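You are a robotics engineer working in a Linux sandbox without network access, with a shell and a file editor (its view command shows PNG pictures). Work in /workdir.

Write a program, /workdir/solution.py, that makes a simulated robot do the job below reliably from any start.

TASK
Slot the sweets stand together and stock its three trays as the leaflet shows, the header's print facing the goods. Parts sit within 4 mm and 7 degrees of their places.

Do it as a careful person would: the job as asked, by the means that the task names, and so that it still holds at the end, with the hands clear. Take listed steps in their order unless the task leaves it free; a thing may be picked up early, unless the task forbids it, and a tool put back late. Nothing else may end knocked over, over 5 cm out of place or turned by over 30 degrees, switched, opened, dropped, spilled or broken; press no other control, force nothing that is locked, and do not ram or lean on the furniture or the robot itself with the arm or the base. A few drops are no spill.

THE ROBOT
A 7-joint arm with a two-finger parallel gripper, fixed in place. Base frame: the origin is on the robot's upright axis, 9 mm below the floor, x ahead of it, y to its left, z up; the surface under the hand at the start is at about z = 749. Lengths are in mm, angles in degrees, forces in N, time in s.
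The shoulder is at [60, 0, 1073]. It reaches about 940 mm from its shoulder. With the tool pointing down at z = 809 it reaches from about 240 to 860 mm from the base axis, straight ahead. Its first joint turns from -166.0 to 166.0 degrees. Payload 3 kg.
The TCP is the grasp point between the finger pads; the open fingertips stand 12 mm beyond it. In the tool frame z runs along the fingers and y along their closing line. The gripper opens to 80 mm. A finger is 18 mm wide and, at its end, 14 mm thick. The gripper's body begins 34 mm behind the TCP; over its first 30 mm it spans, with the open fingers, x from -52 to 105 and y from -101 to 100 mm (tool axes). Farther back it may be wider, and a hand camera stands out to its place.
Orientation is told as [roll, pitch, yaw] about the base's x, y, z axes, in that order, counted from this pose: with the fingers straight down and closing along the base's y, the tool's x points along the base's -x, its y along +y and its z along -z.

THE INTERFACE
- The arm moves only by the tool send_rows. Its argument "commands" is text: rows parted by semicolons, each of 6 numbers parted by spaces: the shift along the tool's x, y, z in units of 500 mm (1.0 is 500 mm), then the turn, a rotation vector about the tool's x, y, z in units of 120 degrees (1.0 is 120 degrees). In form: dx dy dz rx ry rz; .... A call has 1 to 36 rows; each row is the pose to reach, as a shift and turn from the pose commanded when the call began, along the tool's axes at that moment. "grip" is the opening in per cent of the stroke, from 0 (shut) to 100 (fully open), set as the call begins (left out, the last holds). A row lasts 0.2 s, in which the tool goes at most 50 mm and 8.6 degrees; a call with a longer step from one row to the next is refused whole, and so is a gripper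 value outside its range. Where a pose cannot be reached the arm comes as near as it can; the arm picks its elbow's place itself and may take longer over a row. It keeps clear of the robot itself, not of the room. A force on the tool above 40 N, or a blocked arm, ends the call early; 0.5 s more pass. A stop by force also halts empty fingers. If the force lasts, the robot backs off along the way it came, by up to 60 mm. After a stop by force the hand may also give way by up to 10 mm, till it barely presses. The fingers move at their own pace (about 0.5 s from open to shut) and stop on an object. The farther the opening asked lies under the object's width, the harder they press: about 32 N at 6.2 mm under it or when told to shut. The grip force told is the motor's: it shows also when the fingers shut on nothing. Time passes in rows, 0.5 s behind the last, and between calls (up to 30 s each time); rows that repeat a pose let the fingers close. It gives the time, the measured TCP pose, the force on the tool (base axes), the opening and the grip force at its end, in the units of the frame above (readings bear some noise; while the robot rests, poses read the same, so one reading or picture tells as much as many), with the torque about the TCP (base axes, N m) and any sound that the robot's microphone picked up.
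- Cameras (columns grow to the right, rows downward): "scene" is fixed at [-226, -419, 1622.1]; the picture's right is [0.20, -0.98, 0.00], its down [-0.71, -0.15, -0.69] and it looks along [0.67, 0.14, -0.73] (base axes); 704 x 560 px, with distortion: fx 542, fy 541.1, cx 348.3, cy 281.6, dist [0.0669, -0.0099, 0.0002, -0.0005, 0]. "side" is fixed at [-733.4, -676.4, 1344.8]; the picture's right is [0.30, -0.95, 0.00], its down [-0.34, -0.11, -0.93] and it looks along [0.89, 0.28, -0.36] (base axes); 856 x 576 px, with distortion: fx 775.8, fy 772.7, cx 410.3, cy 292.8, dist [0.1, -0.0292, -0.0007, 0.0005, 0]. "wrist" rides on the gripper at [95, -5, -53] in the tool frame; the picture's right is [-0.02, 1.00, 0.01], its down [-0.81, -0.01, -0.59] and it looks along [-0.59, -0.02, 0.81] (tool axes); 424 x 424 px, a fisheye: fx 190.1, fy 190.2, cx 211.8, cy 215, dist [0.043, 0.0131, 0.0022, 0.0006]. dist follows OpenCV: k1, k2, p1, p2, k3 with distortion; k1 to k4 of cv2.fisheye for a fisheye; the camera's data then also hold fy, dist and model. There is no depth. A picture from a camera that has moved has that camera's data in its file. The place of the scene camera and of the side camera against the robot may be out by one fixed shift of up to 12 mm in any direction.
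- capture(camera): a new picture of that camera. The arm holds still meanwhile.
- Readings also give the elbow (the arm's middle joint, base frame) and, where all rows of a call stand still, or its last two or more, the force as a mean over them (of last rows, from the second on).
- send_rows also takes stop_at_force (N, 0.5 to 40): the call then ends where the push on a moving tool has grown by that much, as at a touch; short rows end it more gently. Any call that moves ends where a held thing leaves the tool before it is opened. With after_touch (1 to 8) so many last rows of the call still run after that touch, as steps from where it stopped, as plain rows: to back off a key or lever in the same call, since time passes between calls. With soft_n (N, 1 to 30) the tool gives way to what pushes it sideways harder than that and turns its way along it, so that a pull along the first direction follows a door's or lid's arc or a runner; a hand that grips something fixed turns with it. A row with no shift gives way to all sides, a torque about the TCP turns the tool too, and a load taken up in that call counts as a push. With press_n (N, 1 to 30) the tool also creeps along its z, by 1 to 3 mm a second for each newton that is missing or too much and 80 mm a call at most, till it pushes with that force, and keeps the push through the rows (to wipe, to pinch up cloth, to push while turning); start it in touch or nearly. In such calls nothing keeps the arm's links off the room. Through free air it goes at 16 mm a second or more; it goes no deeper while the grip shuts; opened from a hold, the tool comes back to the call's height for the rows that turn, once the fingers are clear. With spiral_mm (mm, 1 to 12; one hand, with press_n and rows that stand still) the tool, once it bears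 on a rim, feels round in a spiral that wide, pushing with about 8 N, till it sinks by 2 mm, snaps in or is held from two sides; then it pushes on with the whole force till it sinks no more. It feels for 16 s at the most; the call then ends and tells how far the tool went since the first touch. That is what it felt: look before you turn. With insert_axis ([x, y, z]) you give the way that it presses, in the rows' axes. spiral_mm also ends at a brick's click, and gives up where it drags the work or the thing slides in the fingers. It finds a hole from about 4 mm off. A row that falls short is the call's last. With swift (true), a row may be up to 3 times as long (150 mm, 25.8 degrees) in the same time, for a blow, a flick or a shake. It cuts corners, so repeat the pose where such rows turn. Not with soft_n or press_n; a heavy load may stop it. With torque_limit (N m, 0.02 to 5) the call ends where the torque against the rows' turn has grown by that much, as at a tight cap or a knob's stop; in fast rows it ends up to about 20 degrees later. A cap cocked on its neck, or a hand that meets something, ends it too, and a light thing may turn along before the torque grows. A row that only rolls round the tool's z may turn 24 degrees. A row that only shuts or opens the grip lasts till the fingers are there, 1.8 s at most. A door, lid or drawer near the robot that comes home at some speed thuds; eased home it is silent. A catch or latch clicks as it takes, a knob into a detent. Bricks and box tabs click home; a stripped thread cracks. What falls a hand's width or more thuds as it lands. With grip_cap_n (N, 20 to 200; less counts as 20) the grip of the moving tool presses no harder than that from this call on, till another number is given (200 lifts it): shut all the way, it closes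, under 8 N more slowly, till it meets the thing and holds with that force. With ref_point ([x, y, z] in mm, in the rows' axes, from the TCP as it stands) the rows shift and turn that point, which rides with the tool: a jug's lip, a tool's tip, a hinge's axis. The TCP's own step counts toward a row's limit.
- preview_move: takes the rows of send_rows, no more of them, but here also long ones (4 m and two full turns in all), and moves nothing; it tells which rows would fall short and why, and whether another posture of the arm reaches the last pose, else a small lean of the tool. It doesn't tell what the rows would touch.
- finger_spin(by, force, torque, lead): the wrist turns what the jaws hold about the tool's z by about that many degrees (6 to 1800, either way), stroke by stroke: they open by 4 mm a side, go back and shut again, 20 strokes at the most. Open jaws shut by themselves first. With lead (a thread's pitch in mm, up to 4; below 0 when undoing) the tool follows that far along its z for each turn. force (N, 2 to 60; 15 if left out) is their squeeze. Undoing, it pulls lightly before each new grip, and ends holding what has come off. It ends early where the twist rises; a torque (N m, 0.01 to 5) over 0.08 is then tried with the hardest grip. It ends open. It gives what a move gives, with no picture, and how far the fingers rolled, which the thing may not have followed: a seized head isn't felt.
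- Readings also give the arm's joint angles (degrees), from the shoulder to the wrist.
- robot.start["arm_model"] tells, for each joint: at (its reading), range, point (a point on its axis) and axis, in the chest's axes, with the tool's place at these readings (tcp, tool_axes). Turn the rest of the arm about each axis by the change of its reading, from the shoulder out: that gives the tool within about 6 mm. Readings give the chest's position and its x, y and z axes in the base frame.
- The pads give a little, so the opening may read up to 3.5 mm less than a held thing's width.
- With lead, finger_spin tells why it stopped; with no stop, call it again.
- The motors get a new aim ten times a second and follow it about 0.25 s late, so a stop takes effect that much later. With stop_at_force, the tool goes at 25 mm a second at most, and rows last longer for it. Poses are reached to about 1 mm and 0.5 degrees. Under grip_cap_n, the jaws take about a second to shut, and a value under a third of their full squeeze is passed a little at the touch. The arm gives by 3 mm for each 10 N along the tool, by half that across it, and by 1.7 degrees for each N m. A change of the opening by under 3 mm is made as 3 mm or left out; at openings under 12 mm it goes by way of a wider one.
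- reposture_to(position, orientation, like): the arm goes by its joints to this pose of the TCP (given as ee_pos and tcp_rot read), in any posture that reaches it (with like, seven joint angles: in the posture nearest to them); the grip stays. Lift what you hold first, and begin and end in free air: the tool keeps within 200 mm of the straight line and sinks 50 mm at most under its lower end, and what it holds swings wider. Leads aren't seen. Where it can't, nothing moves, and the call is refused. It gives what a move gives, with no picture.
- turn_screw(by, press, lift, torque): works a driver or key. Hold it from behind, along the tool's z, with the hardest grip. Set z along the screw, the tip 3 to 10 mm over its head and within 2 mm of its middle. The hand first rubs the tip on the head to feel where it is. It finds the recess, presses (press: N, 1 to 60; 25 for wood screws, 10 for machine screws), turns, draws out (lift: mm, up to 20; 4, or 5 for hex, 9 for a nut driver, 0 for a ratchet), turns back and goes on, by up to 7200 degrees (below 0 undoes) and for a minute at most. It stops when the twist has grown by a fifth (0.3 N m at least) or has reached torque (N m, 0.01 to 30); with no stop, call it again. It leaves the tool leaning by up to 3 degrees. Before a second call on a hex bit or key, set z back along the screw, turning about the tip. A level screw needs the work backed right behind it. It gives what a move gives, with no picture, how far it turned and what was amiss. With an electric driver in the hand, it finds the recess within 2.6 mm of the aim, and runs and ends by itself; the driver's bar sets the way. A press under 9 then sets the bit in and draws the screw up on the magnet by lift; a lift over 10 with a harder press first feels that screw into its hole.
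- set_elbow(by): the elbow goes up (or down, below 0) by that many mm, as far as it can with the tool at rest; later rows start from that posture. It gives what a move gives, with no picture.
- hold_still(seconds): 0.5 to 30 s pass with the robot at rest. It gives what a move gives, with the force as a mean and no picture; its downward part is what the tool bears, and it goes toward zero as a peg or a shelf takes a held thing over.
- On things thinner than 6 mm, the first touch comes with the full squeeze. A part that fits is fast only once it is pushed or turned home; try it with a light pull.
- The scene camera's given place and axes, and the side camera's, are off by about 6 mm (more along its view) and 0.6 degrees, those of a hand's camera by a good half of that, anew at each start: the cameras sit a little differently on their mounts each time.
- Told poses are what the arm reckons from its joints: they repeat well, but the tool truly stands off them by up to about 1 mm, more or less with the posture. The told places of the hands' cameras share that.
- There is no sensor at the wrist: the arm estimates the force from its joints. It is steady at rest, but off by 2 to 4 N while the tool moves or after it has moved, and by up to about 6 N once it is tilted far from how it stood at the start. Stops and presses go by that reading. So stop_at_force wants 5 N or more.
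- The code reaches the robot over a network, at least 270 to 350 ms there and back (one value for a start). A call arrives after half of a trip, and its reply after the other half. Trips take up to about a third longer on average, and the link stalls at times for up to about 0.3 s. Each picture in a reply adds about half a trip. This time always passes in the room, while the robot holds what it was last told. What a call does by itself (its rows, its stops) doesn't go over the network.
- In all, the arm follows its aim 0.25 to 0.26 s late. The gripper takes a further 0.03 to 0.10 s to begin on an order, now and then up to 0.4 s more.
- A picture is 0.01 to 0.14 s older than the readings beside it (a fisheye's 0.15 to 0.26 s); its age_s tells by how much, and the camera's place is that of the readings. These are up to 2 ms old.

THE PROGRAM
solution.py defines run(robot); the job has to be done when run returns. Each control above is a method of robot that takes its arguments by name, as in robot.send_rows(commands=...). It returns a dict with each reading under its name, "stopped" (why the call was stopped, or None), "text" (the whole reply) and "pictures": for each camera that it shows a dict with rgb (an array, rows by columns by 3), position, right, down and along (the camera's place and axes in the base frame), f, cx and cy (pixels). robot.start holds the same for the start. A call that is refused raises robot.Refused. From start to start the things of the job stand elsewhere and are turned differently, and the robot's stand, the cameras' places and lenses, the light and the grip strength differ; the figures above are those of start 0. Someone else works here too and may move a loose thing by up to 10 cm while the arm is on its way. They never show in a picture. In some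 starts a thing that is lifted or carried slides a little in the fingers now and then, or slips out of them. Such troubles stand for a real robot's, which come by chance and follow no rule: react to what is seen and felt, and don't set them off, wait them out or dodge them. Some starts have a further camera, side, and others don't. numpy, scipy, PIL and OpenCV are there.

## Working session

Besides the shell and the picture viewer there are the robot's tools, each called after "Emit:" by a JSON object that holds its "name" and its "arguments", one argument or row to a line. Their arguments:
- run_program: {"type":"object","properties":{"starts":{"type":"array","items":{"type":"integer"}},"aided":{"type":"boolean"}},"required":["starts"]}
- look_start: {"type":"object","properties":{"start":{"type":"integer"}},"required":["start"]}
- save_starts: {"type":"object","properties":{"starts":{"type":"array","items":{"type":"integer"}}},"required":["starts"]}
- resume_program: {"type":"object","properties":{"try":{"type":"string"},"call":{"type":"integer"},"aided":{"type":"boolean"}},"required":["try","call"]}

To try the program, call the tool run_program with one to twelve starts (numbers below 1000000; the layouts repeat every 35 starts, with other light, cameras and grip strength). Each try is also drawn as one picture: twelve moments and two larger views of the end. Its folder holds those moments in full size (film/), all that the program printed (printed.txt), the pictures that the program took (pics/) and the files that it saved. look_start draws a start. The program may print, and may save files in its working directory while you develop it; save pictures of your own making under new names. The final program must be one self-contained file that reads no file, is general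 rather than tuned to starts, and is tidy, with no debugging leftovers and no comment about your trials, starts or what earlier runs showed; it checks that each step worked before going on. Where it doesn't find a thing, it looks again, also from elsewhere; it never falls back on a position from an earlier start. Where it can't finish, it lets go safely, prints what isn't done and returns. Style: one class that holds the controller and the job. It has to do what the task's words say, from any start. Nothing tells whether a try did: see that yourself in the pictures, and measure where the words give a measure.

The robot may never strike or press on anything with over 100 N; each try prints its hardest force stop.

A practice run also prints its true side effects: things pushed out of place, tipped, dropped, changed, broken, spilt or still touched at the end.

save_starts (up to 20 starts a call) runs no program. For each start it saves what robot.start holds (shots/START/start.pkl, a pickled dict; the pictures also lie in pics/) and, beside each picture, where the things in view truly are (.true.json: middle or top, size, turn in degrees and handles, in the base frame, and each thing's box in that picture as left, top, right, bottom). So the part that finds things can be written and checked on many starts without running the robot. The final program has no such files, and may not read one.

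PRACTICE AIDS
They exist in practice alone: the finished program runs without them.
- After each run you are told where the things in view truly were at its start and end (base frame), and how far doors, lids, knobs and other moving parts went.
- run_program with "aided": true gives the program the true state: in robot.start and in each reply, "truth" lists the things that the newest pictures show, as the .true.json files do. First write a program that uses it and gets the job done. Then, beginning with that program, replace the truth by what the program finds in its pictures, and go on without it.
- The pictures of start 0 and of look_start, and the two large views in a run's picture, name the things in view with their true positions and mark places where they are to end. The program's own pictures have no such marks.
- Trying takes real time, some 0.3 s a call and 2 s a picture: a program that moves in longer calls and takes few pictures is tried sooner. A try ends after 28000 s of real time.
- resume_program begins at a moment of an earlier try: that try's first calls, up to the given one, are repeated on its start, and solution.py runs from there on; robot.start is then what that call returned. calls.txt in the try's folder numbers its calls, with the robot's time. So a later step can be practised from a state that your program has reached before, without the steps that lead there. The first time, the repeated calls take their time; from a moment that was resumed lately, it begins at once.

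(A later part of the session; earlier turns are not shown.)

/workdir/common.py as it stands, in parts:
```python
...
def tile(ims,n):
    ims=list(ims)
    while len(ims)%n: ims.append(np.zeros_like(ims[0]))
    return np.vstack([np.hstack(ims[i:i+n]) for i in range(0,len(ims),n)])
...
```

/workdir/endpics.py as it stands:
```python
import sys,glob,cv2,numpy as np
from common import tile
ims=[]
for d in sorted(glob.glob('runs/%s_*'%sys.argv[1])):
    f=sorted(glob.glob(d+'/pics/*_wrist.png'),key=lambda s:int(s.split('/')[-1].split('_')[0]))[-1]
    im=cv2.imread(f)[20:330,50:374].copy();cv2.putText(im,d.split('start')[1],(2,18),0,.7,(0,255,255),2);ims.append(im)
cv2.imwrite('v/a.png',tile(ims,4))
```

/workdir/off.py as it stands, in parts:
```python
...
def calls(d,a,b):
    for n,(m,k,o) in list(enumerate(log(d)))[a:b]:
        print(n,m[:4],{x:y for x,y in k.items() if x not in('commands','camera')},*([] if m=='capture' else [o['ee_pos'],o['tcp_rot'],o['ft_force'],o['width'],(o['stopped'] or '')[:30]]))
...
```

Emit:
{"name": "run_program", "arguments": {
  "starts": [294,295,296,297,298,299,300,301,302,303],
  "aided": false
}}

```text
start 294: the program ran to its end; ended at 1926 s after 728 calls; force stops 0; side effects: none; picture: runs/077_start294/film.png
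truly, at the start (base frame, mm): side board middle [487.0, 563.0, 836.0], turned 34.0 degrees; side board middle [515.0, 582.0, 836.0], turned 34.0 degrees; white stand tray middle [216.0, 527.0, 754.0], turned -61.0 degrees; mint gum pack middle [663.0, 5.0, 773.0], turned -45.0 degrees; mint gum pack middle [715.0, -160.0, 773.0], turned -28.0 degrees; lemon drop pack middle [557.0, -155.0, 773.0], turned -123.0 degrees; cherry drop pack middle [340.0, 143.0, 773.0], turned 84.0 degrees; cherry drop pack middle [789.0, -115.0, 773.0], turned 68.0 degrees; black stand tray middle [126.0, 506.0, 754.0], turned -66.0 degrees; hazelnut tube middle [707.0, 175.0, 781.0], turned -76.0 degrees; peanut tube middle [722.0, -4.0, 781.0], turned 166.0 degrees; raisin tube middle [419.0, -7.0, 781.0], turned -99.0 degrees; peanut tube middle [487.0, 87.0, 781.0], turned 27.0 degrees; hazelnut tube middle [350.0, 218.0, 781.0], turned -149.0 degrees; brown stand tray middle [290.0, 583.0, 754.0], turned -70.0 degrees; rose delight pack middle [588.0, 17.0, 780.0], turned 56.0 degrees
truly, at the end (base frame, mm): side board middle [492.0, 155.0, 835.0], turned -80.0 degrees; side board middle [452.0, 387.0, 835.0], turned -80.0 degrees; white stand tray middle [410.0, 260.0, 783.0], turned -80.0 degrees; mint gum pack middle [395.0, 347.0, 807.0], turned -80.0 degrees; mint gum pack middle [403.0, 303.0, 807.0], turned 100.0 degrees; lemon drop pack middle [409.0, 261.0, 807.0], turned -80.0 degrees; cherry drop pack middle [424.0, 174.0, 807.0], turned 100.0 degrees; cherry drop pack middle [417.0, 218.0, 807.0], turned 100.0 degrees; black stand tray middle [459.0, 268.0, 812.0], turned -80.0 degrees; hazelnut tube middle [444.0, 354.0, 844.0], turned -77.0 degrees; peanut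 tube middle [465.0, 225.0, 844.0], turned -56.0 degrees; raisin tube middle [459.0, 268.0, 844.0], turned 51.0 degrees; peanut tube middle [452.0, 312.0, 844.0], turned -122.0 degrees; hazelnut tube middle [473.0, 184.0, 844.0], turned -149.0 degrees; brown stand tray middle [508.0, 277.0, 841.0], turned 100.0 degrees; rose delight pack middle [495.0, 356.0, 872.0], turned -80.0 degrees
Setback: things have moved round the brown tray
Setback: the cherry pack slipped out
Setback: the peanut tube slipped out
Setback: things have moved round the peanut tube
Setback: things have moved round the peanut tube
Setback: things have moved round the peanut tube
Setback: things have moved round the peanut tube
Setback: things have moved round the peanut tube
Setback: the peanut tube slipped out
The stand is built and stocked.

start 295: the program ran to its end; ended at 1423 s after 611 calls; force stops 0; side effects: none; picture: runs/077_start295/film.png
truly, at the start (base frame, mm): side board middle [450.0, 706.0, 820.0], turned 17.0 degrees; side board middle [481.0, 715.0, 820.0], turned 17.0 degrees; white stand tray middle [239.0, 621.0, 742.0], turned 130.0 degrees; mint gum pack middle [599.0, -6.0, 760.0], turned -40.0 degrees; mint gum pack middle [646.0, 65.0, 760.0], turned -73.0 degrees; lemon drop pack middle [682.0, 446.0, 760.0], turned 135.0 degrees; cherry drop pack middle [750.0, 152.0, 760.0], turned 139.0 degrees; cherry drop pack middle [685.0, 11.0, 760.0], turned -152.0 degrees; black stand tray middle [328.0, 650.0, 742.0], turned -42.0 degrees; hazelnut tube middle [759.0, 227.0, 768.0], turned 21.0 degrees; peanut tube middle [786.0, 82.0, 768.0], turned -151.0 degrees; raisin tube middle [424.0, 218.0, 768.0], turned -102.0 degrees;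 peanut tube middle [514.0, 161.0, 768.0], turned -178.0 degrees; hazelnut tube middle [388.0, 291.0, 768.0], turned 38.0 degrees; brown stand tray middle [150.0, 583.0, 742.0], turned 132.0 degrees; rose delight pack middle [612.0, 500.0, 767.0], turned -49.0 degrees
truly, at the end (base frame, mm): side board middle [550.0, 300.0, 819.0], turned -61.0 degrees; side board middle [441.0, 499.0, 819.0], turned -61.0 degrees; white stand tray middle [442.0, 370.0, 770.0], turned 119.0 degrees; mint gum pack middle [402.0, 444.0, 793.0], turned -61.0 degrees; mint gum pack middle [422.0, 407.0, 793.0], turned 119.0 degrees; lemon drop pack middle [442.0, 370.0, 793.0], turned -61.0 degrees; cherry drop pack middle [482.0, 298.0, 793.0], turned -61.0 degrees; cherry drop pack middle [462.0, 334.0, 793.0], turned -61.0 degrees; black stand tray middle [485.0, 393.0, 798.0], turned -61.0 degrees; hazelnut tube middle [445.0, 467.0, 828.0], turned 40.0 degrees; peanut tube middle [465.0, 430.0, 828.0], turned -92.0 degrees; raisin tube middle [485.0, 393.0, 828.0], turned 36.0 degrees; peanut tube middle [504.0, 357.0, 828.0], turned 151.0 degrees; hazelnut tube middle [524.0, 320.0, 828.0], turned 66.0 degrees; brown stand tray middle [527.0, 416.0, 826.0], turned 119.0 degrees; rose delight pack middle [564.0, 348.0, 855.0], turned 119.0 degrees
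Setback: the rose pack slipped out
Setback: the pistachio pack slipped out
The stand is built and stocked.

start 296: the program ran to its end; ended at 1677 s after 659 calls; force stops 0; side effects: none; picture: runs/077_start296/film.png
truly, at the start (base frame, mm): side board middle [151.0, 758.0, 827.0], turned 75.0 degrees; side board middle [159.0, 789.0, 827.0], turned 75.0 degrees; white stand tray middle [26.0, 705.0, 747.0], turned -36.0 degrees; mint gum pack middle [721.0, 188.0, 766.0], turned 31.0 degrees; mint gum pack middle [447.0, 551.0, 766.0], turned -142.0 degrees; lemon drop pack middle [508.0, 143.0, 766.0], turned 167.0 degrees; cherry drop pack middle [677.0, 409.0, 766.0], turned -29.0 degrees; cherry drop pack middle [497.0, 68.0, 766.0], turned -157.0 degrees; black stand tray middle [129.0, 392.0, 747.0], turned 143.0 degrees; hazelnut tube middle [528.0, 347.0, 773.0], turned -58.0 degrees; peanut tube middle [475.0, 425.0, 773.0], turned -124.0 degrees; raisin tube middle [614.0, 257.0, 773.0], turned 42.0 degrees; peanut tube middle [474.0, 202.0, 773.0], turned -45.0 degrees; hazelnut tube middle [373.0, 312.0, 773.0], turned -2.0 degrees; brown stand tray middle [-87.0, 636.0, 747.0], turned 157.0 degrees; rose delight pack middle [494.0, 696.0, 773.0], turned 76.0 degrees
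truly, at the end (base frame, mm): side board middle [340.0, 445.0, 826.0], turned -39.0 degrees; side board middle [163.0, 589.0, 826.0], turned -39.0 degrees; white stand tray middle [213.0, 469.0, 776.0], turned -39.0 degrees; mint gum pack middle [181.0, 496.0, 798.0], turned 141.0 degrees; mint gum pack middle [147.0, 522.0, 798.0], turned 141.0 degrees; lemon drop pack middle [213.0, 468.0, 798.0], turned -38.0 degrees; cherry drop pack middle [245.0, 442.0, 798.0], turned -39.0 degrees; cherry drop pack middle [278.0, 415.0, 798.0], turned -40.0 degrees; black stand tray middle [243.0, 507.0, 804.0], turned 141.0 degrees; hazelnut tube middle [177.0, 560.0, 834.0], turned -17.0 degrees; peanut tube middle [275.0, 481.0, 834.0], turned 46.0 degrees; raisin tube middle [243.0, 506.0, 834.0], turned 113.0 degrees; peanut tube middle [210.0, 534.0, 834.0], turned -9.0 degrees; hazelnut tube middle [309.0, 454.0, 834.0], turned 49.0 degrees; brown stand tray middle [274.0, 545.0, 832.0], turned 141.0 degrees; rose delight pack middle [214.0, 595.0, 862.0], turned -39.0 degrees
Setback: the header does not sit right
Setback: the lemon pack slipped out
Setback: the lemon pack slipped out
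The stand is built and stocked.

start 297: the program ran to its end; ended at 1389 s after 575 calls; force stops 0; side effects: none; picture: runs/077_start297/film.png
truly, at the start (base frame, mm): side board middle [511.0, 594.0, 823.0], turned 27.0 degrees; side board middle [540.0, 609.0, 823.0], turned 27.0 degrees; white stand tray middle [236.0, 590.0, 743.0], turned -37.0 degrees; mint gum pack middle [667.0, 444.0, 761.0], turned 52.0 degrees; mint gum pack middle [639.0, -112.0, 761.0], turned -66.0 degrees; lemon drop pack middle [396.0, 152.0, 761.0], turned 49.0 degrees; cherry drop pack middle [753.0, 1.0, 761.0], turned -32.0 degrees; cherry drop pack middle [370.0, 226.0, 761.0], turned 128.0 degrees; black stand tray middle [359.0, 623.0, 743.0], turned 125.0 degrees; hazelnut tube middle [908.0, 36.0, 769.0], turned -123.0 degrees; peanut tube middle [727.0, 83.0, 769.0], turned -153.0 degrees; raisin tube middle [450.0, 66.0, 769.0], turned 81.0 degrees; peanut tube middle [760.0, 252.0, 769.0], turned 83.0 degrees; hazelnut tube middle [579.0, 6.0, 769.0], turned 137.0 degrees; brown stand tray middle [239.0, 441.0, 743.0], turned -53.0 degrees; rose delight pack middle [656.0, -211.0, 769.0], turned 2.0 degrees
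truly, at the end (base frame, mm): side board middle [572.0, 211.0, 822.0], turned -64.0 degrees; side board middle [470.0, 418.0, 822.0], turned -64.0 degrees; white stand tray middle [465.0, 287.0, 771.0], turned -64.0 degrees; mint gum pack middle [428.0, 364.0, 795.0], turned 116.0 degrees; mint gum pack middle [447.0, 326.0, 795.0], turned 116.0 degrees; lemon drop pack middle [466.0, 287.0, 795.0], turned 115.0 degrees; cherry drop pack middle [484.0, 249.0, 795.0], turned 116.0 degrees; cherry drop pack middle [503.0, 212.0, 795.0], turned 116.0 degrees; black stand tray middle [509.0, 309.0, 800.0], turned 116.0 degrees; hazelnut tube middle [547.0, 233.0, 830.0], turned -147.0 degrees; peanut tube middle [490.0, 346.0, 830.0], turned -177.0 degrees; raisin tube middle [508.0, 308.0, 830.0], turned -121.0 degrees; peanut tube middle [528.0, 271.0, 830.0], turned 49.0 degrees; hazelnut tube middle [470.0, 385.0, 830.0], turned -177.0 degrees; brown stand tray middle [554.0, 330.0, 828.0], turned -64.0 degrees; rose delight pack middle [518.0, 402.0, 858.0], turned -63.0 degrees
Setback: cannot get hold of the mint pack
Setback: cannot get hold of the mint pack
Setback: cannot get hold of the mint pack
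Setback: cannot get hold of the mint pack
Setback: cannot get hold of the mint pack
Not done: mint pack

start 298: the program ran to its end; ended at 1519 s after 627 calls; force stops 0; side effects: none; picture: runs/077_start298/film.png
truly, at the start (base frame, mm): side board middle [609.0, 388.0, 824.0], turned 6.0 degrees; side board middle [641.0, 391.0, 824.0], turned 6.0 degrees; white stand tray middle [245.0, 383.0, 746.0], turned -81.0 degrees; mint gum pack middle [687.0, -67.0, 764.0], turned -1.0 degrees; mint gum pack middle [385.0, -106.0, 764.0], turned 86.0 degrees; lemon drop pack middle [488.0, -208.0, 764.0], turned 46.0 degrees; cherry drop pack middle [505.0, -274.0, 764.0], turned 159.0 degrees; cherry drop pack middle [317.0, 67.0, 764.0], turned -24.0 degrees; black stand tray middle [444.0, 471.0, 746.0], turned 104.0 degrees; hazelnut tube middle [557.0, -457.0, 771.0], turned 23.0 degrees; peanut tube middle [542.0, -361.0, 771.0], turned -135.0 degrees; raisin tube middle [473.0, -430.0, 771.0], turned 166.0 degrees; peanut tube middle [472.0, -98.0, 771.0], turned -132.0 degrees; hazelnut tube middle [722.0, 198.0, 771.0], turned -4.0 degrees; brown stand tray middle [355.0, 378.0, 746.0], turned -78.0 degrees; rose delight pack middle [670.0, 28.0, 771.0], turned -148.0 degrees
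truly, at the end (base frame, mm): side board middle [475.0, 207.0, 823.0], turned 105.0 degrees; side board middle [534.0, -12.0, 823.0], turned 105.0 degrees; white stand tray middle [564.0, 113.0, 774.0], turned 105.0 degrees; mint gum pack middle [586.0, 33.0, 796.0], turned -75.0 degrees; mint gum pack middle [575.0, 72.0, 796.0], turned 105.0 degrees; lemon drop pack middle [565.0, 113.0, 796.0], turned -75.0 degrees; cherry drop pack middle [553.0, 154.0, 796.0], turned -75.0 degrees; cherry drop pack middle [543.0, 194.0, 796.0], turned 105.0 degrees; black stand tray middle [517.0, 101.0, 802.0], turned -75.0 degrees; hazelnut tube middle [495.0, 181.0, 832.0], turned 128.0 degrees; peanut tube middle [528.0, 60.0, 832.0], turned -30.0 degrees; raisin tube middle [517.0, 101.0, 832.0], turned -80.0 degrees; peanut tube middle [506.0, 141.0, 832.0], turned -58.0 degrees; hazelnut tube middle [540.0, 20.0, 832.0], turned 151.0 degrees; brown stand tray middle [471.0, 88.0, 829.0], turned 105.0 degrees; rose delight pack middle [451.0, 164.0, 859.0], turned 105.0 degrees
The stand is built and stocked.

start 299: the program ran to its end; ended at 1257 s after 534 calls; force stops 0; side effects: none; picture: runs/077_start299/film.png
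truly, at the start (base frame, mm): side board middle [181.0, 736.0, 826.0], turned 42.0 degrees; side board middle [206.0, 758.0, 826.0], turned 42.0 degrees; white stand tray middle [45.0, 481.0, 746.0], turned -39.0 degrees; mint gum pack middle [510.0, 257.0, 765.0], turned 104.0 degrees; mint gum pack middle [735.0, 85.0, 765.0], turned -78.0 degrees; lemon drop pack middle [789.0, 195.0, 765.0], turned 178.0 degrees; cherry drop pack middle [627.0, 298.0, 765.0], turned 102.0 degrees; cherry drop pack middle [534.0, 158.0, 765.0], turned 23.0 degrees; black stand tray middle [84.0, 709.0, 746.0], turned 149.0 degrees; hazelnut tube middle [663.0, 451.0, 772.0], turned 25.0 degrees; peanut tube middle [692.0, -58.0, 772.0], turned -29.0 degrees; raisin tube middle [249.0, 371.0, 772.0], turned 92.0 degrees; peanut tube middle [632.0, 40.0, 772.0], turned -61.0 degrees; hazelnut tube middle [632.0, 226.0, 772.0], turned 65.0 degrees; brown stand tray middle [53.0, 595.0, 746.0], turned 140.0 degrees; rose delight pack middle [720.0, 297.0, 772.0], turned -102.0 degrees
truly, at the end (base frame, mm): side board middle [495.0, 366.0, 825.0], turned -44.0 degrees; side board middle [328.0, 524.0, 825.0], turned -44.0 degrees; white stand tray middle [369.0, 400.0, 775.0], turned -44.0 degrees; mint gum pack middle [339.0, 430.0, 798.0], turned 136.0 degrees; mint gum pack middle [308.0, 459.0, 798.0], turned -44.0 degrees; lemon drop pack middle [369.0, 400.0, 798.0], turned -43.0 degrees; cherry drop pack middle [431.0, 342.0, 798.0], turned -43.0 degrees; cherry drop pack middle [399.0, 372.0, 798.0], turned 136.0 degrees; black stand tray middle [403.0, 436.0, 803.0], turned 136.0 degrees; hazelnut tube middle [342.0, 494.0, 833.0], turned 43.0 degrees; peanut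 tube middle [372.0, 465.0, 833.0], turned 38.0 degrees; raisin tube middle [403.0, 435.0, 833.0], turned 168.0 degrees; peanut tube middle [433.0, 407.0, 833.0], turned -54.0 degrees; hazelnut tube middle [463.0, 377.0, 833.0], turned 132.0 degrees; brown stand tray middle [436.0, 471.0, 831.0], turned 136.0 degrees; rose delight pack middle [493.0, 416.0, 861.0], turned -44.0 degrees
The stand is built and stocked.

start 300: the program ran to its end; ended at 1213 s after 523 calls; force stops 0; side effects: none; picture: runs/077_start300/film.png
truly, at the start (base frame, mm): side board middle [91.0, 737.0, 828.0], turned 44.0 degrees; side board middle [116.0, 761.0, 828.0], turned 44.0 degrees; white stand tray middle [-36.0, 604.0, 747.0], turned -60.0 degrees; mint gum pack middle [557.0, 247.0, 765.0], turned -73.0 degrees; mint gum pack middle [442.0, 582.0, 765.0], turned 1.0 degrees; lemon drop pack middle [546.0, 411.0, 765.0], turned -16.0 degrees; cherry drop pack middle [517.0, 341.0, 765.0], turned 88.0 degrees; cherry drop pack middle [487.0, 475.0, 765.0], turned -89.0 degrees; black stand tray middle [40.0, 669.0, 747.0], turned -49.0 degrees; hazelnut tube middle [400.0, 130.0, 773.0], turned -173.0 degrees; peanut tube middle [401.0, 259.0, 773.0], turned -157.0 degrees; raisin tube middle [486.0, 400.0, 773.0], turned 41.0 degrees; peanut tube middle [538.0, 165.0, 773.0], turned -76.0 degrees; hazelnut tube middle [717.0, 158.0, 773.0], turned 121.0 degrees; brown stand tray middle [175.0, 359.0, 747.0], turned 143.0 degrees; rose delight pack middle [497.0, 49.0, 773.0], turned -135.0 degrees
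truly, at the end (base frame, mm): side board middle [381.0, 433.0, 827.0], turned -29.0 degrees; side board middle [175.0, 549.0, 827.0], turned -29.0 degrees; white stand tray middle [247.0, 435.0, 776.0], turned -29.0 degrees; mint gum pack middle [172.0, 478.0, 799.0], turned -29.0 degrees; mint gum pack middle [209.0, 458.0, 799.0], turned -29.0 degrees; lemon drop pack middle [247.0, 435.0, 799.0], turned 150.0 degrees; cherry drop pack middle [285.0, 413.0, 799.0], turned 152.0 degrees; cherry drop pack middle [324.0, 393.0, 799.0], turned 151.0 degrees; black stand tray middle [272.0, 479.0, 805.0], turned -29.0 degrees; hazelnut tube middle [348.0, 436.0, 836.0], turned 94.0 degrees; peanut tube middle [310.0, 458.0, 836.0], turned -96.0 degrees; raisin tube middle [273.0, 479.0, 836.0], turned -68.0 degrees; peanut tube middle [234.0, 501.0, 836.0], turned 4.0 degrees; hazelnut tube middle [196.0, 522.0, 836.0], turned -179.0 degrees; brown stand tray middle [296.0, 523.0, 834.0], turned -29.0 degrees; rose delight pack middle [225.0, 563.0, 864.0], turned 151.0 degrees
Setback: the hazelnut tube slipped out
The stand is built and stocked.

start 301: the program ran to its end; ended at 1386 s after 552 calls; force stops 0; side effects: none; picture: runs/077_start301/film.png
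truly, at the start (base frame, mm): side board middle [485.0, 468.0, 840.0], turned 12.0 degrees; side board middle [518.0, 475.0, 840.0], turned 12.0 degrees; white stand tray middle [287.0, 443.0, 759.0], turned -77.0 degrees; mint gum pack middle [450.0, -89.0, 777.0], turned -109.0 degrees; mint gum pack middle [593.0, -82.0, 777.0], turned 4.0 degrees; lemon drop pack middle [659.0, -79.0, 777.0], turned -138.0 degrees; cherry drop pack middle [538.0, -98.0, 777.0], turned -14.0 degrees; cherry drop pack middle [304.0, -13.0, 777.0], turned -15.0 degrees; black stand tray middle [372.0, 443.0, 759.0], turned -72.0 degrees; hazelnut tube middle [677.0, 160.0, 785.0], turned 113.0 degrees; peanut tube middle [357.0, -36.0, 785.0], turned 40.0 degrees; raisin tube middle [693.0, -344.0, 785.0], turned -61.0 degrees; peanut tube middle [622.0, -184.0, 785.0], turned -95.0 degrees; hazelnut tube middle [446.0, -209.0, 785.0], turned -146.0 degrees; brown stand tray middle [228.0, 375.0, 759.0], turned -77.0 degrees; rose delight pack middle [385.0, -202.0, 785.0], turned 140.0 degrees
truly, at the end (base frame, mm): side board middle [494.0, 25.0, 839.0], turned 104.0 degrees; side board middle [437.0, 252.0, 839.0], turned 104.0 degrees; white stand tray middle [527.0, 154.0, 787.0], turned -76.0 degrees; mint gum pack middle [538.0, 112.0, 811.0], turned -76.0 degrees; mint gum pack middle [548.0, 70.0, 811.0], turned -76.0 degrees; lemon drop pack middle [528.0, 155.0, 811.0], turned -76.0 degrees; cherry drop pack middle [507.0, 238.0, 811.0], turned 104.0 degrees; cherry drop pack middle [516.0, 195.0, 811.0], turned 104.0 degrees; black stand tray middle [478.0, 141.0, 816.0], turned -76.0 degrees; hazelnut tube middle [500.0, 58.0, 847.0], turned -84.0 degrees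; peanut tube middle [469.0, 184.0, 847.0], turned 85.0 degrees; raisin tube middle [478.0, 142.0, 847.0], turned -147.0 degrees; peanut tube middle [489.0, 99.0, 847.0], turned -11.0 degrees; hazelnut tube middle [458.0, 224.0, 847.0], turned -53.0 degrees; brown stand tray middle [431.0, 129.0, 845.0], turned -76.0 degrees; rose delight pack middle [411.0, 207.0, 876.0], turned -76.0 degrees
The stand is built and stocked.

start 302: the program ran to its end; ended at 1286 s after 534 calls; force stops 0; side effects: none; picture: runs/077_start302/film.png
truly, at the start (base frame, mm): side board middle [578.0, 291.0, 828.0], turned 22.0 degrees; side board middle [608.0, 303.0, 828.0], turned 22.0 degrees; white stand tray middle [378.0, 319.0, 748.0], turned -90.0 degrees; mint gum pack middle [670.0, -349.0, 766.0], turned -9.0 degrees; mint gum pack middle [651.0, -273.0, 766.0], turned -160.0 degrees; lemon drop pack middle [295.0, -58.0, 766.0], turned -6.0 degrees; cherry drop pack middle [369.0, -366.0, 766.0], turned 72.0 degrees; cherry drop pack middle [285.0, 64.0, 766.0], turned 152.0 degrees; black stand tray middle [306.0, 324.0, 748.0], turned -91.0 degrees; hazelnut tube middle [395.0, -291.0, 774.0], turned -104.0 degrees; peanut tube middle [544.0, -234.0, 774.0], turned -150.0 degrees; raisin tube middle [445.0, -439.0, 774.0], turned 29.0 degrees; peanut tube middle [424.0, -177.0, 774.0], turned 26.0 degrees; hazelnut tube middle [650.0, -176.0, 774.0], turned -95.0 degrees; brown stand tray middle [461.0, 359.0, 748.0], turned -78.0 degrees; rose delight pack middle [534.0, -396.0, 773.0], turned -103.0 degrees
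truly, at the end (base frame, mm): side board middle [450.0, 166.0, 827.0], turned -66.0 degrees; side board middle [543.0, -46.0, 827.0], turned -66.0 degrees; white stand tray middle [440.0, 35.0, 776.0], turned 114.0 degrees; mint gum pack middle [422.0, 73.0, 799.0], turned -66.0 degrees; mint gum pack middle [406.0, 113.0, 799.0], turned -66.0 degrees; lemon drop pack middle [440.0, 35.0, 799.0], turned -67.0 degrees; cherry drop pack middle [457.0, -4.0, 799.0], turned 114.0 degrees; cherry drop pack middle [473.0, -42.0, 799.0], turned 114.0 degrees; black stand tray middle [484.0, 55.0, 805.0], turned 114.0 degrees; hazelnut tube middle [519.0, -23.0, 835.0], turned -170.0 degrees; peanut tube middle [467.0, 94.0, 835.0], turned -107.0 degrees; raisin tube middle [484.0, 56.0, 835.0], turned 63.0 degrees; peanut tube middle [501.0, 16.0, 835.0], turned -140.0 degrees; hazelnut tube middle [450.0, 132.0, 835.0], turned -51.0 degrees; brown stand tray middle [529.0, 75.0, 833.0], turned 114.0 degrees; rose delight pack middle [497.0, 149.0, 863.0], turned -66.0 degrees
The stand is built and stocked.

start 303: the program ran to its end; ended at 1353 s after 545 calls; force stops 0; side effects: none; picture: runs/077_start303/film.png
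truly, at the start (base frame, mm): side board middle [647.0, 406.0, 824.0], turned 2.0 degrees; side board middle [680.0, 407.0, 824.0], turned 2.0 degrees; white stand tray middle [493.0, 500.0, 743.0], turned -80.0 degrees; mint gum pack middle [331.0, 125.0, 762.0], turned 40.0 degrees; mint gum pack middle [370.0, 16.0, 762.0], turned 115.0 degrees; lemon drop pack middle [382.0, -44.0, 762.0], turned -33.0 degrees; cherry drop pack middle [394.0, -284.0, 762.0], turned 141.0 degrees; cherry drop pack middle [584.0, -54.0, 762.0], turned 83.0 degrees; black stand tray middle [324.0, 472.0, 743.0], turned -92.0 degrees; hazelnut tube middle [600.0, -318.0, 769.0], turned -72.0 degrees; peanut tube middle [658.0, -197.0, 769.0], turned -43.0 degrees; raisin tube middle [475.0, -246.0, 769.0], turned -172.0 degrees; peanut tube middle [727.0, -157.0, 769.0], turned -137.0 degrees; hazelnut tube middle [478.0, -83.0, 769.0], turned -149.0 degrees; brown stand tray middle [392.0, 504.0, 743.0], turned -90.0 degrees; rose delight pack middle [725.0, 87.0, 769.0], turned 48.0 degrees
truly, at the end (base frame, mm): side board middle [525.0, 256.0, 823.0], turned 102.0 degrees; side board middle [575.0, 29.0, 823.0], turned 102.0 degrees; white stand tray middle [612.0, 156.0, 772.0], turned -78.0 degrees; mint gum pack middle [620.0, 115.0, 795.0], turned 102.0 degrees; mint gum pack middle [630.0, 72.0, 795.0], turned 102.0 degrees; lemon drop pack middle [613.0, 155.0, 795.0], turned 102.0 degrees; cherry drop pack middle [603.0, 198.0, 795.0], turned -78.0 degrees; cherry drop pack middle [593.0, 240.0, 795.0], turned 102.0 degrees; black stand tray middle [563.0, 145.0, 800.0], turned -78.0 degrees; hazelnut tube middle [581.0, 62.0, 831.0], turned 121.0 degrees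; peanut tube middle [572.0, 103.0, 831.0], turned 39.0 degrees; raisin tube middle [563.0, 145.0, 831.0], turned -80.0 degrees; peanut tube middle [554.0, 187.0, 831.0], turned 25.0 degrees; hazelnut tube middle [545.0, 229.0, 831.0], turned -37.0 degrees; brown stand tray middle [514.0, 135.0, 829.0], turned -78.0 degrees; rose delight pack middle [497.0, 213.0, 859.0], turned -77.0 degrees
The stand is built and stocked.
```

```bash
cd /workdir; cat tm.py; python3 endpics.py 077; python3 tm.py <<'E'
294 492 155 835 452 387 835 410 260 783 395 347 807 403 303 807 409 261 807 424 174 807 417 218 807 459 268 812 444 354 844 465 225 844 459 268 844 452 312 844 473 184 844 508 277 841 495 356 872
295 550 300 819 441 499 819 442 370 770 402 444 793 422 407 793 442 370 793 482 298 793 462 334 793 485 393 798 445 467 828 465 430 828 485 393 828 504 357 828 524 320 828 527 416 826 564 348 855
296 340 445 826 163 589 826 213 469 776 181 496 798 147 522 798 213 468 798 245 442 798 278 415 798 243 507 804 177 560 834 275 481 834 243 506 834 210 534 834 309 454 834 274 545 832 214 595 862
297 572 211 822 470 418 822 465 287 771 428 364 795 447 326 795 466 287 795 484 249 795 503 212 795 509 309 800 547 233 830 490 346 830 508 308 830 528 271 830 470 385 830 554 330 828 518 402 858
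298 475 207 823 534 -12 823 564 113 774 586 33 796 575 72 796 565 113 796 553 154 796 543 194 796 517 101 802 495 181 832 528 60 832 517 101 832 506 141 832 540 20 832 471 88 829 451 164 859
299 495 366 825 328 524 825 369 400 775 339 430 798 308 459 798 369 400 798 431 342 798 399 372 798 403 436 803 342 494 833 372 465 833 403 435 833 433 407 833 463 377 833 436 471 831 493 416 861
300 381 433 827 175 549 827 247 435 776 172 478 799 209 458 799 247 435 799 285 413 799 324 393 799 272 479 805 348 436 836 310 458 836 273 479 836 234 501 836 196 522 836 296 523 834 225 563 864
301 494 25 839 437 252 839 527 154 787 538 112 811 548 70 811 528 155 811 507 238 811 516 195 811 478 141 816 500 58 847 469 184 847 478 142 847 489 99 847 458 224 847 431 129 845 411 207 876
302 450 166 827 543 -46 827 440 35 776 422 73 799 406 113 799 440 35 799 457 -4 799 473 -42 799 484 55 805 519 -23 835 467 94 835 484 56 835 501 16 835 450 132 835 529 75 833 497 149 863
303 525 256 823 575 29 823 612 156 772 620 115 795 630 72 795 613 155 795 603 198 795 593 240 795 563 145 800 581 62 831 572 103 831 563 145 831 554 187 831 545 229 831 514 135 829 497 213 859
E
```

```text
"""true end places against the drawing: best rigid+scale fit, worst residual"""
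import numpy as np,sys,itertools
from scipy.optimize import least_squares
def check(tag,P):
    P=np.array(P,float).reshape(16,3);c=P[:2,:2].mean(0);b=P[14,:2]-P[2,:2];a=np.arctan2(b[1],b[0]);s=np.linalg.norm(P[0,:2]-P[1,:2])/244
    R=lambda a:np.array([[np.cos(a),-np.sin(a)],[np.sin(a),np.cos(a)]])
    L=(P[:,:2]-c)@R(a)/s
    xs=[0,0,-66]+[-66]*5+[-14]*6+[38,38];zs=[94,94,40.5]+[65]*5+[70.5]+[103]*5+[100.5,132.5]
    ys=[np.sign(L[0,1])*122,np.sign(L[1,1])*122]+[round(y/45)*45 for y in L[2:15,1]]+[np.sign(L[15,1])*84]
    M=np.c_[xs,ys,zs]
    f=lambda p:(np.c_[M[:,:2]*p[3]@R(p[2]).T+p[:2],M[:,2]*p[3]+p[4]]-P)
    p=least_squares(lambda p:f(p).ravel(),[*c,a,s,740]).x;e=np.linalg.norm(f(p),axis=1)
    print(tag,'worst %.1f mm (#%d) z %.1f'%(e.max(),e.argmax(),abs(f(p)[:,2]).max()),'small',ys[3:8],'tubes',ys[9:14])
for l in sys.stdin:
    t,*v=l.split();check(t,v)
294 worst 1.4 mm (#10) z 0.4 small [90, 45, 0, -90, -45] tubes [90, -45, 0, 45, -90]
295 worst 1.1 mm (#1) z 0.6 small [90, 45, 0, -90, -45] tubes [90, 45, 0, -45, -90]
296 worst 1.4 mm (#3) z 0.6 small [45, 90, 0, -45, -90] tubes [90, -45, 0, 45, -90]
297 worst 1.6 mm (#13) z 0.5 small [90, 45, 0, -45, -90] tubes [-90, 45, 0, -45, 90]
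298 worst 1.0 mm (#5) z 0.6 small [90, 45, 0, -45, -90] tubes [-90, 45, 0, -45, 90]
299 worst 1.0 mm (#6) z 0.4 small [45, 90, 0, -90, -45] tubes [90, 45, 0, -45, -90]
300 worst 1.4 mm (#4) z 0.6 small [90, 45, 0, -45, -90] tubes [-90, -45, 0, 45, 90]
301 worst 1.5 mm (#5) z 0.4 small [45, 90, 0, -90, -45] tubes [90, -45, 0, 45, -90]
302 worst 1.5 mm (#15) z 0.6 small [45, 90, 0, -45, -90] tubes [-90, 45, 0, -45, 90]
303 worst 1.7 mm (#5) z 0.4 small [45, 90, 0, -45, -90] tubes [90, 45, 0, -45, -90]
```

View /workdir/v/a.png

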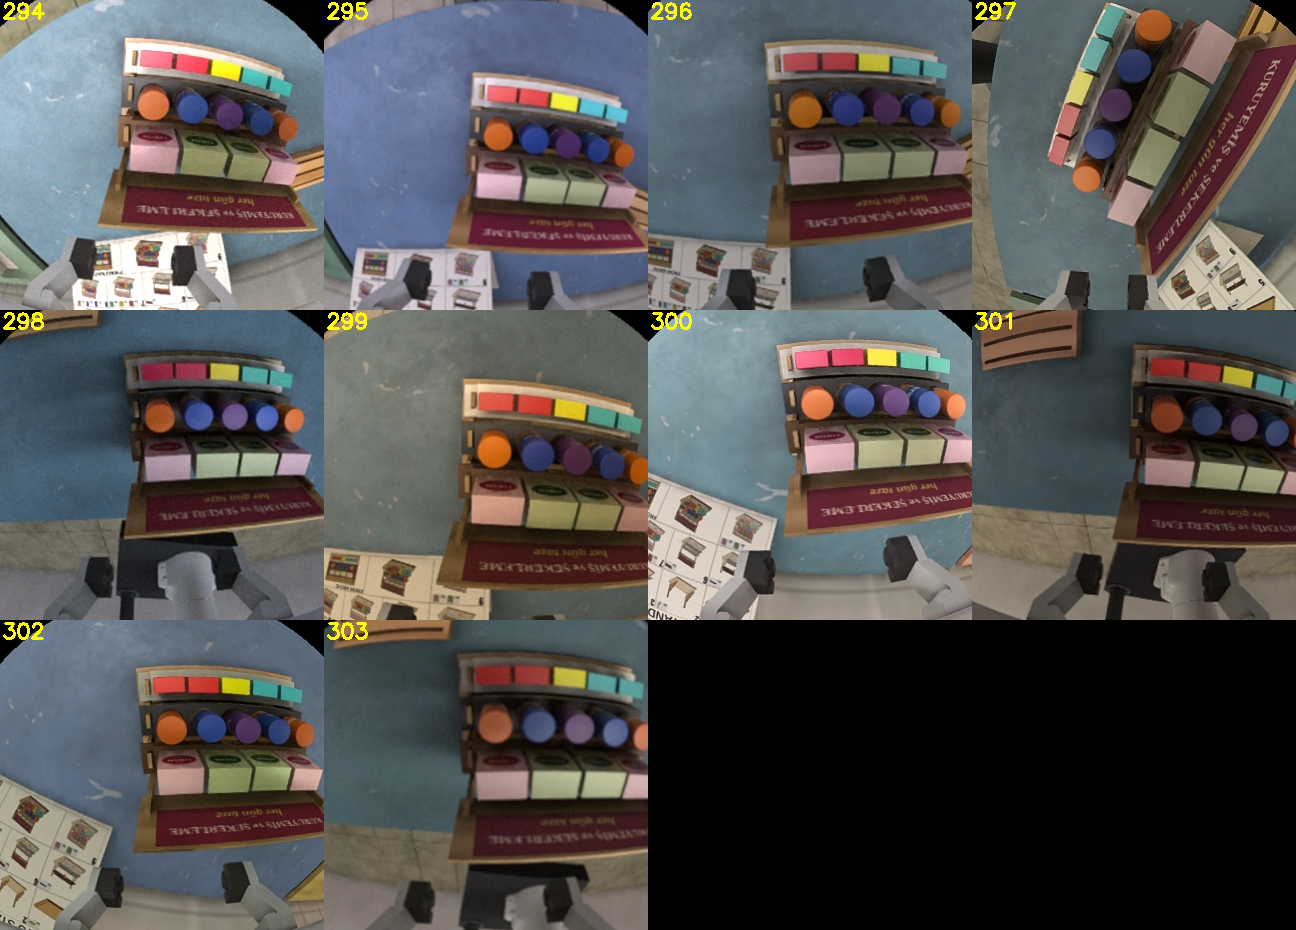

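Emit:
{"name": "save_starts", "arguments": {
  "starts": [294,297]
}}

```text
shots/294: start.pkl, pics/000_scene.true.json, pics/000_wrist.true.json, pics/000_side.true.json
shots/297: start.pkl, pics/000_scene.true.json, pics/000_wrist.true.json, pics/000_side.true.json
```

```bash
cd /workdir; grep capture runs/077_start297/calls.txt | tail -24 | awk '{printf "%s@%s ",$1,$2}'; echo; grep capture runs/077_start294/calls.txt | awk '$1>380{printf "%s@%d ",$1,$2}'; cat endpics.py
```

```text
479@1156.6 485@1171.3 488@1178.1 493@1187.7 497@1196.3 503@1209.8 506@1216.4 513@1229.8 516@1234.3 521@1251.7 529@1272.4 532@1276.9 536@1292.9 539@1299.2 542@1304.7 546@1317.7 549@1323.9 552@1329.5 556@1342.6 559@1349.0 562@1354.6 566@1367.8 569@1374.2 572@1379.7 
384@931 390@947 393@951 398@962 402@979 410@997 413@1003 416@1009 419@1017 422@1023 426@1034 431@1054 433@1057 440@1077 443@1081 448@1092 452@1106 459@1127 462@1131 467@1143 473@1161 479@1174 482@1178 487@1189 491@1227 493@1229 497@1239 500@1246 503@1251 507@1289 509@1291 513@1301 516@1307 519@1313 523@1351 525@1353 529@1363 532@1369 535@1375 539@1413 541@1415 545@1425 548@1431 551@1437 555@1475 557@1477 561@1487 564@1493 567@1499 572@1514 579@1535 582@1539 587@1550 591@1561 597@1577 600@1584 605@1593 609@1602 615@1618 618@1625 623@1634 627@1643 633@1659 636@1665 641@1675 645@1713 647@1715 654@1734 662@1762 664@1764 671@1781 674@1788 677@1793 680@1800 683@1807 688@1820 692@1834 694@1836 699@1851 706@1874 712@1890 715@1895 722@1908 725@1913 import sys,glob,cv2,numpy as np
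from common import tile
ims=[]
for d in sorted(glob.glob('runs/%s_*'%sys.argv[1])):
    f=sorted(glob.glob(d+'/pics/*_wrist.png'),key=lambda s:int(s.split('/')[-1].split('_')[0]))[-1]
    im=cv2.imread(f)[20:330,50:374].copy();cv2.putText(im,d.split('start')[1],(2,18),0,.7,(0,255,255),2);ims.append(im)
cv2.imwrite('v/a.png',tile(ims,4))
```

```bash
cd /workdir; cat > t1.py <<'E'
import cv2
from common import tile
ims=[]
for d,N in (('077_start297',(529,532)),('077_start294',(487,491,493,503,507,509,525,541,557,572))):
    for n in N:
        im=cv2.imread('runs/%s/pics/%03d_wrist.png'%(d,n))[20:350,40:384].copy();cv2.putText(im,d[-3:]+' %d'%n,(2,18),0,.7,(0,255,255),2);ims.append(im)
cv2.imwrite('v/a.png',tile(ims,4))
E
python3 t1.py
```

```text
[ WARN:0@0.009] global loadsave.cpp:275 findDecoder imread_('runs/077_start297/pics/529_wrist.png'): can't open/read file: check file path/integrity
Traceback (most recent call last):
  File "/workdir/t1.py", line 6, in <module>
    im=cv2.imread('runs/%s/pics/%03d_wrist.png'%(d,n))[20:350,40:384].copy();cv2.putText(im,d[-3:]+' %d'%n,(2,18),0,.7,(0,255,255),2);ims.append(im)
       ~~~~~~~~~~~~~~~~~~~~~~~~~~~~~~~~~~~~~~~~~~~~~~~^^^^^^^^^^^^^^^
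TypeError: 'NoneType' object is not subscriptable
```

View /workdir/v/a.png

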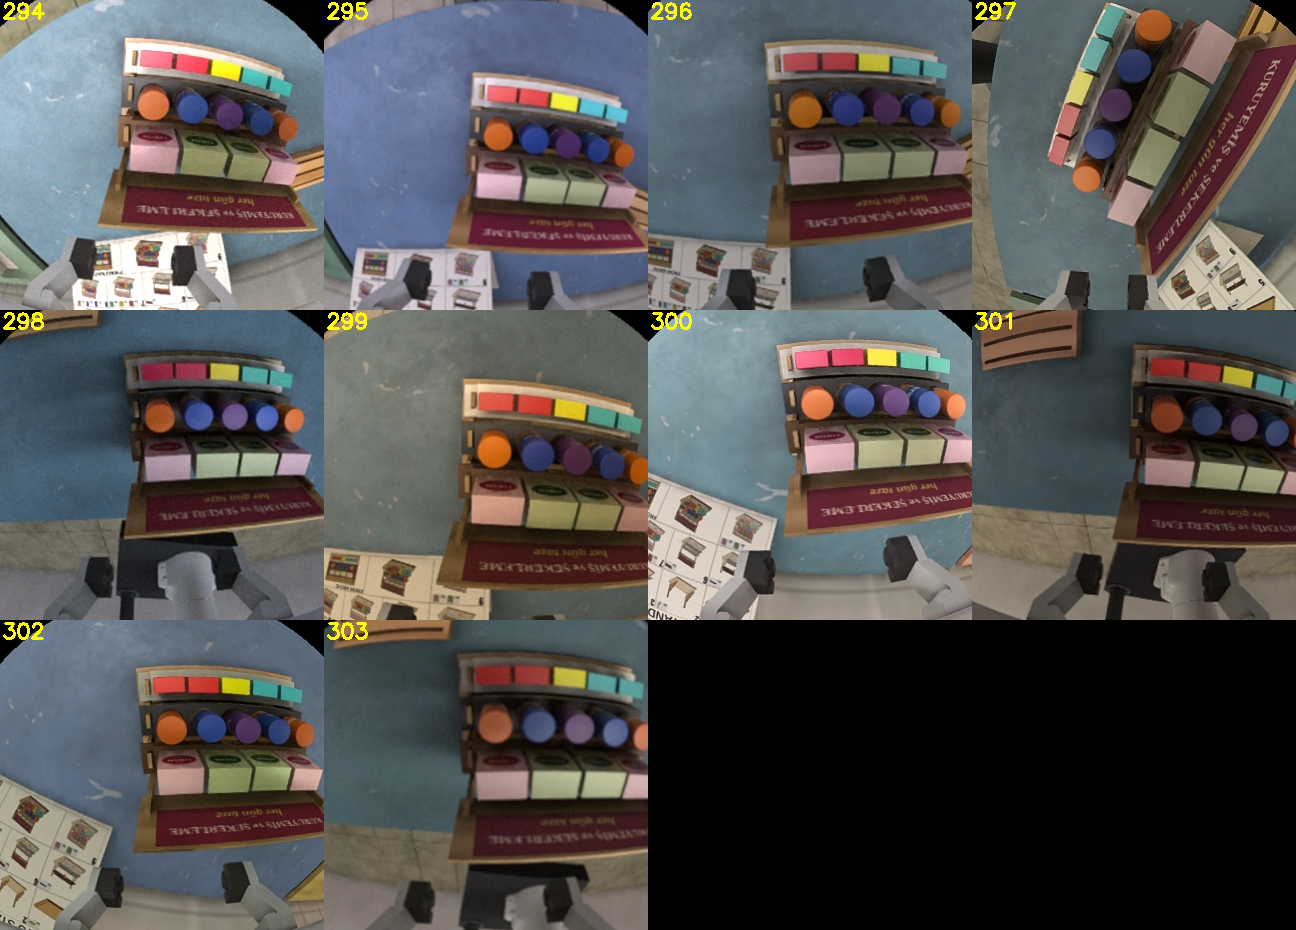

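```bash
cd /workdir; cat > t1.py <<'E'
import cv2,glob
from common import tile
def pics(d):
    C=[int(l.split()[0]) for l in open('runs/%s/calls.txt'%d) if 'capture' in l]
    P=sorted(int(f.split('/')[-1].split('_')[0]) for f in glob.glob('runs/'+d+'/pics/*_wrist.png'))[1:]
    assert len(C)==len(P);return dict(zip(C,P))
if __name__=='__main__':
  ims=[]
  for d,N in (('077_start297',(529,532)),('077_start294',(487,491,493,503,507,509,525,541,557,572))):
    M=pics(d)
    for n in N:
        im=cv2.imread('runs/%s/pics/%03d_wrist.png'%(d,M[n]))[20:350,40:384].copy();cv2.putText(im,d[-3:]+' %d'%n,(2,18),0,.7,(0,255,255),2);ims.append(im)
  cv2.imwrite('v/a.png',tile(ims,4))
E
python3 t1.py
```

```text
(no output)
```

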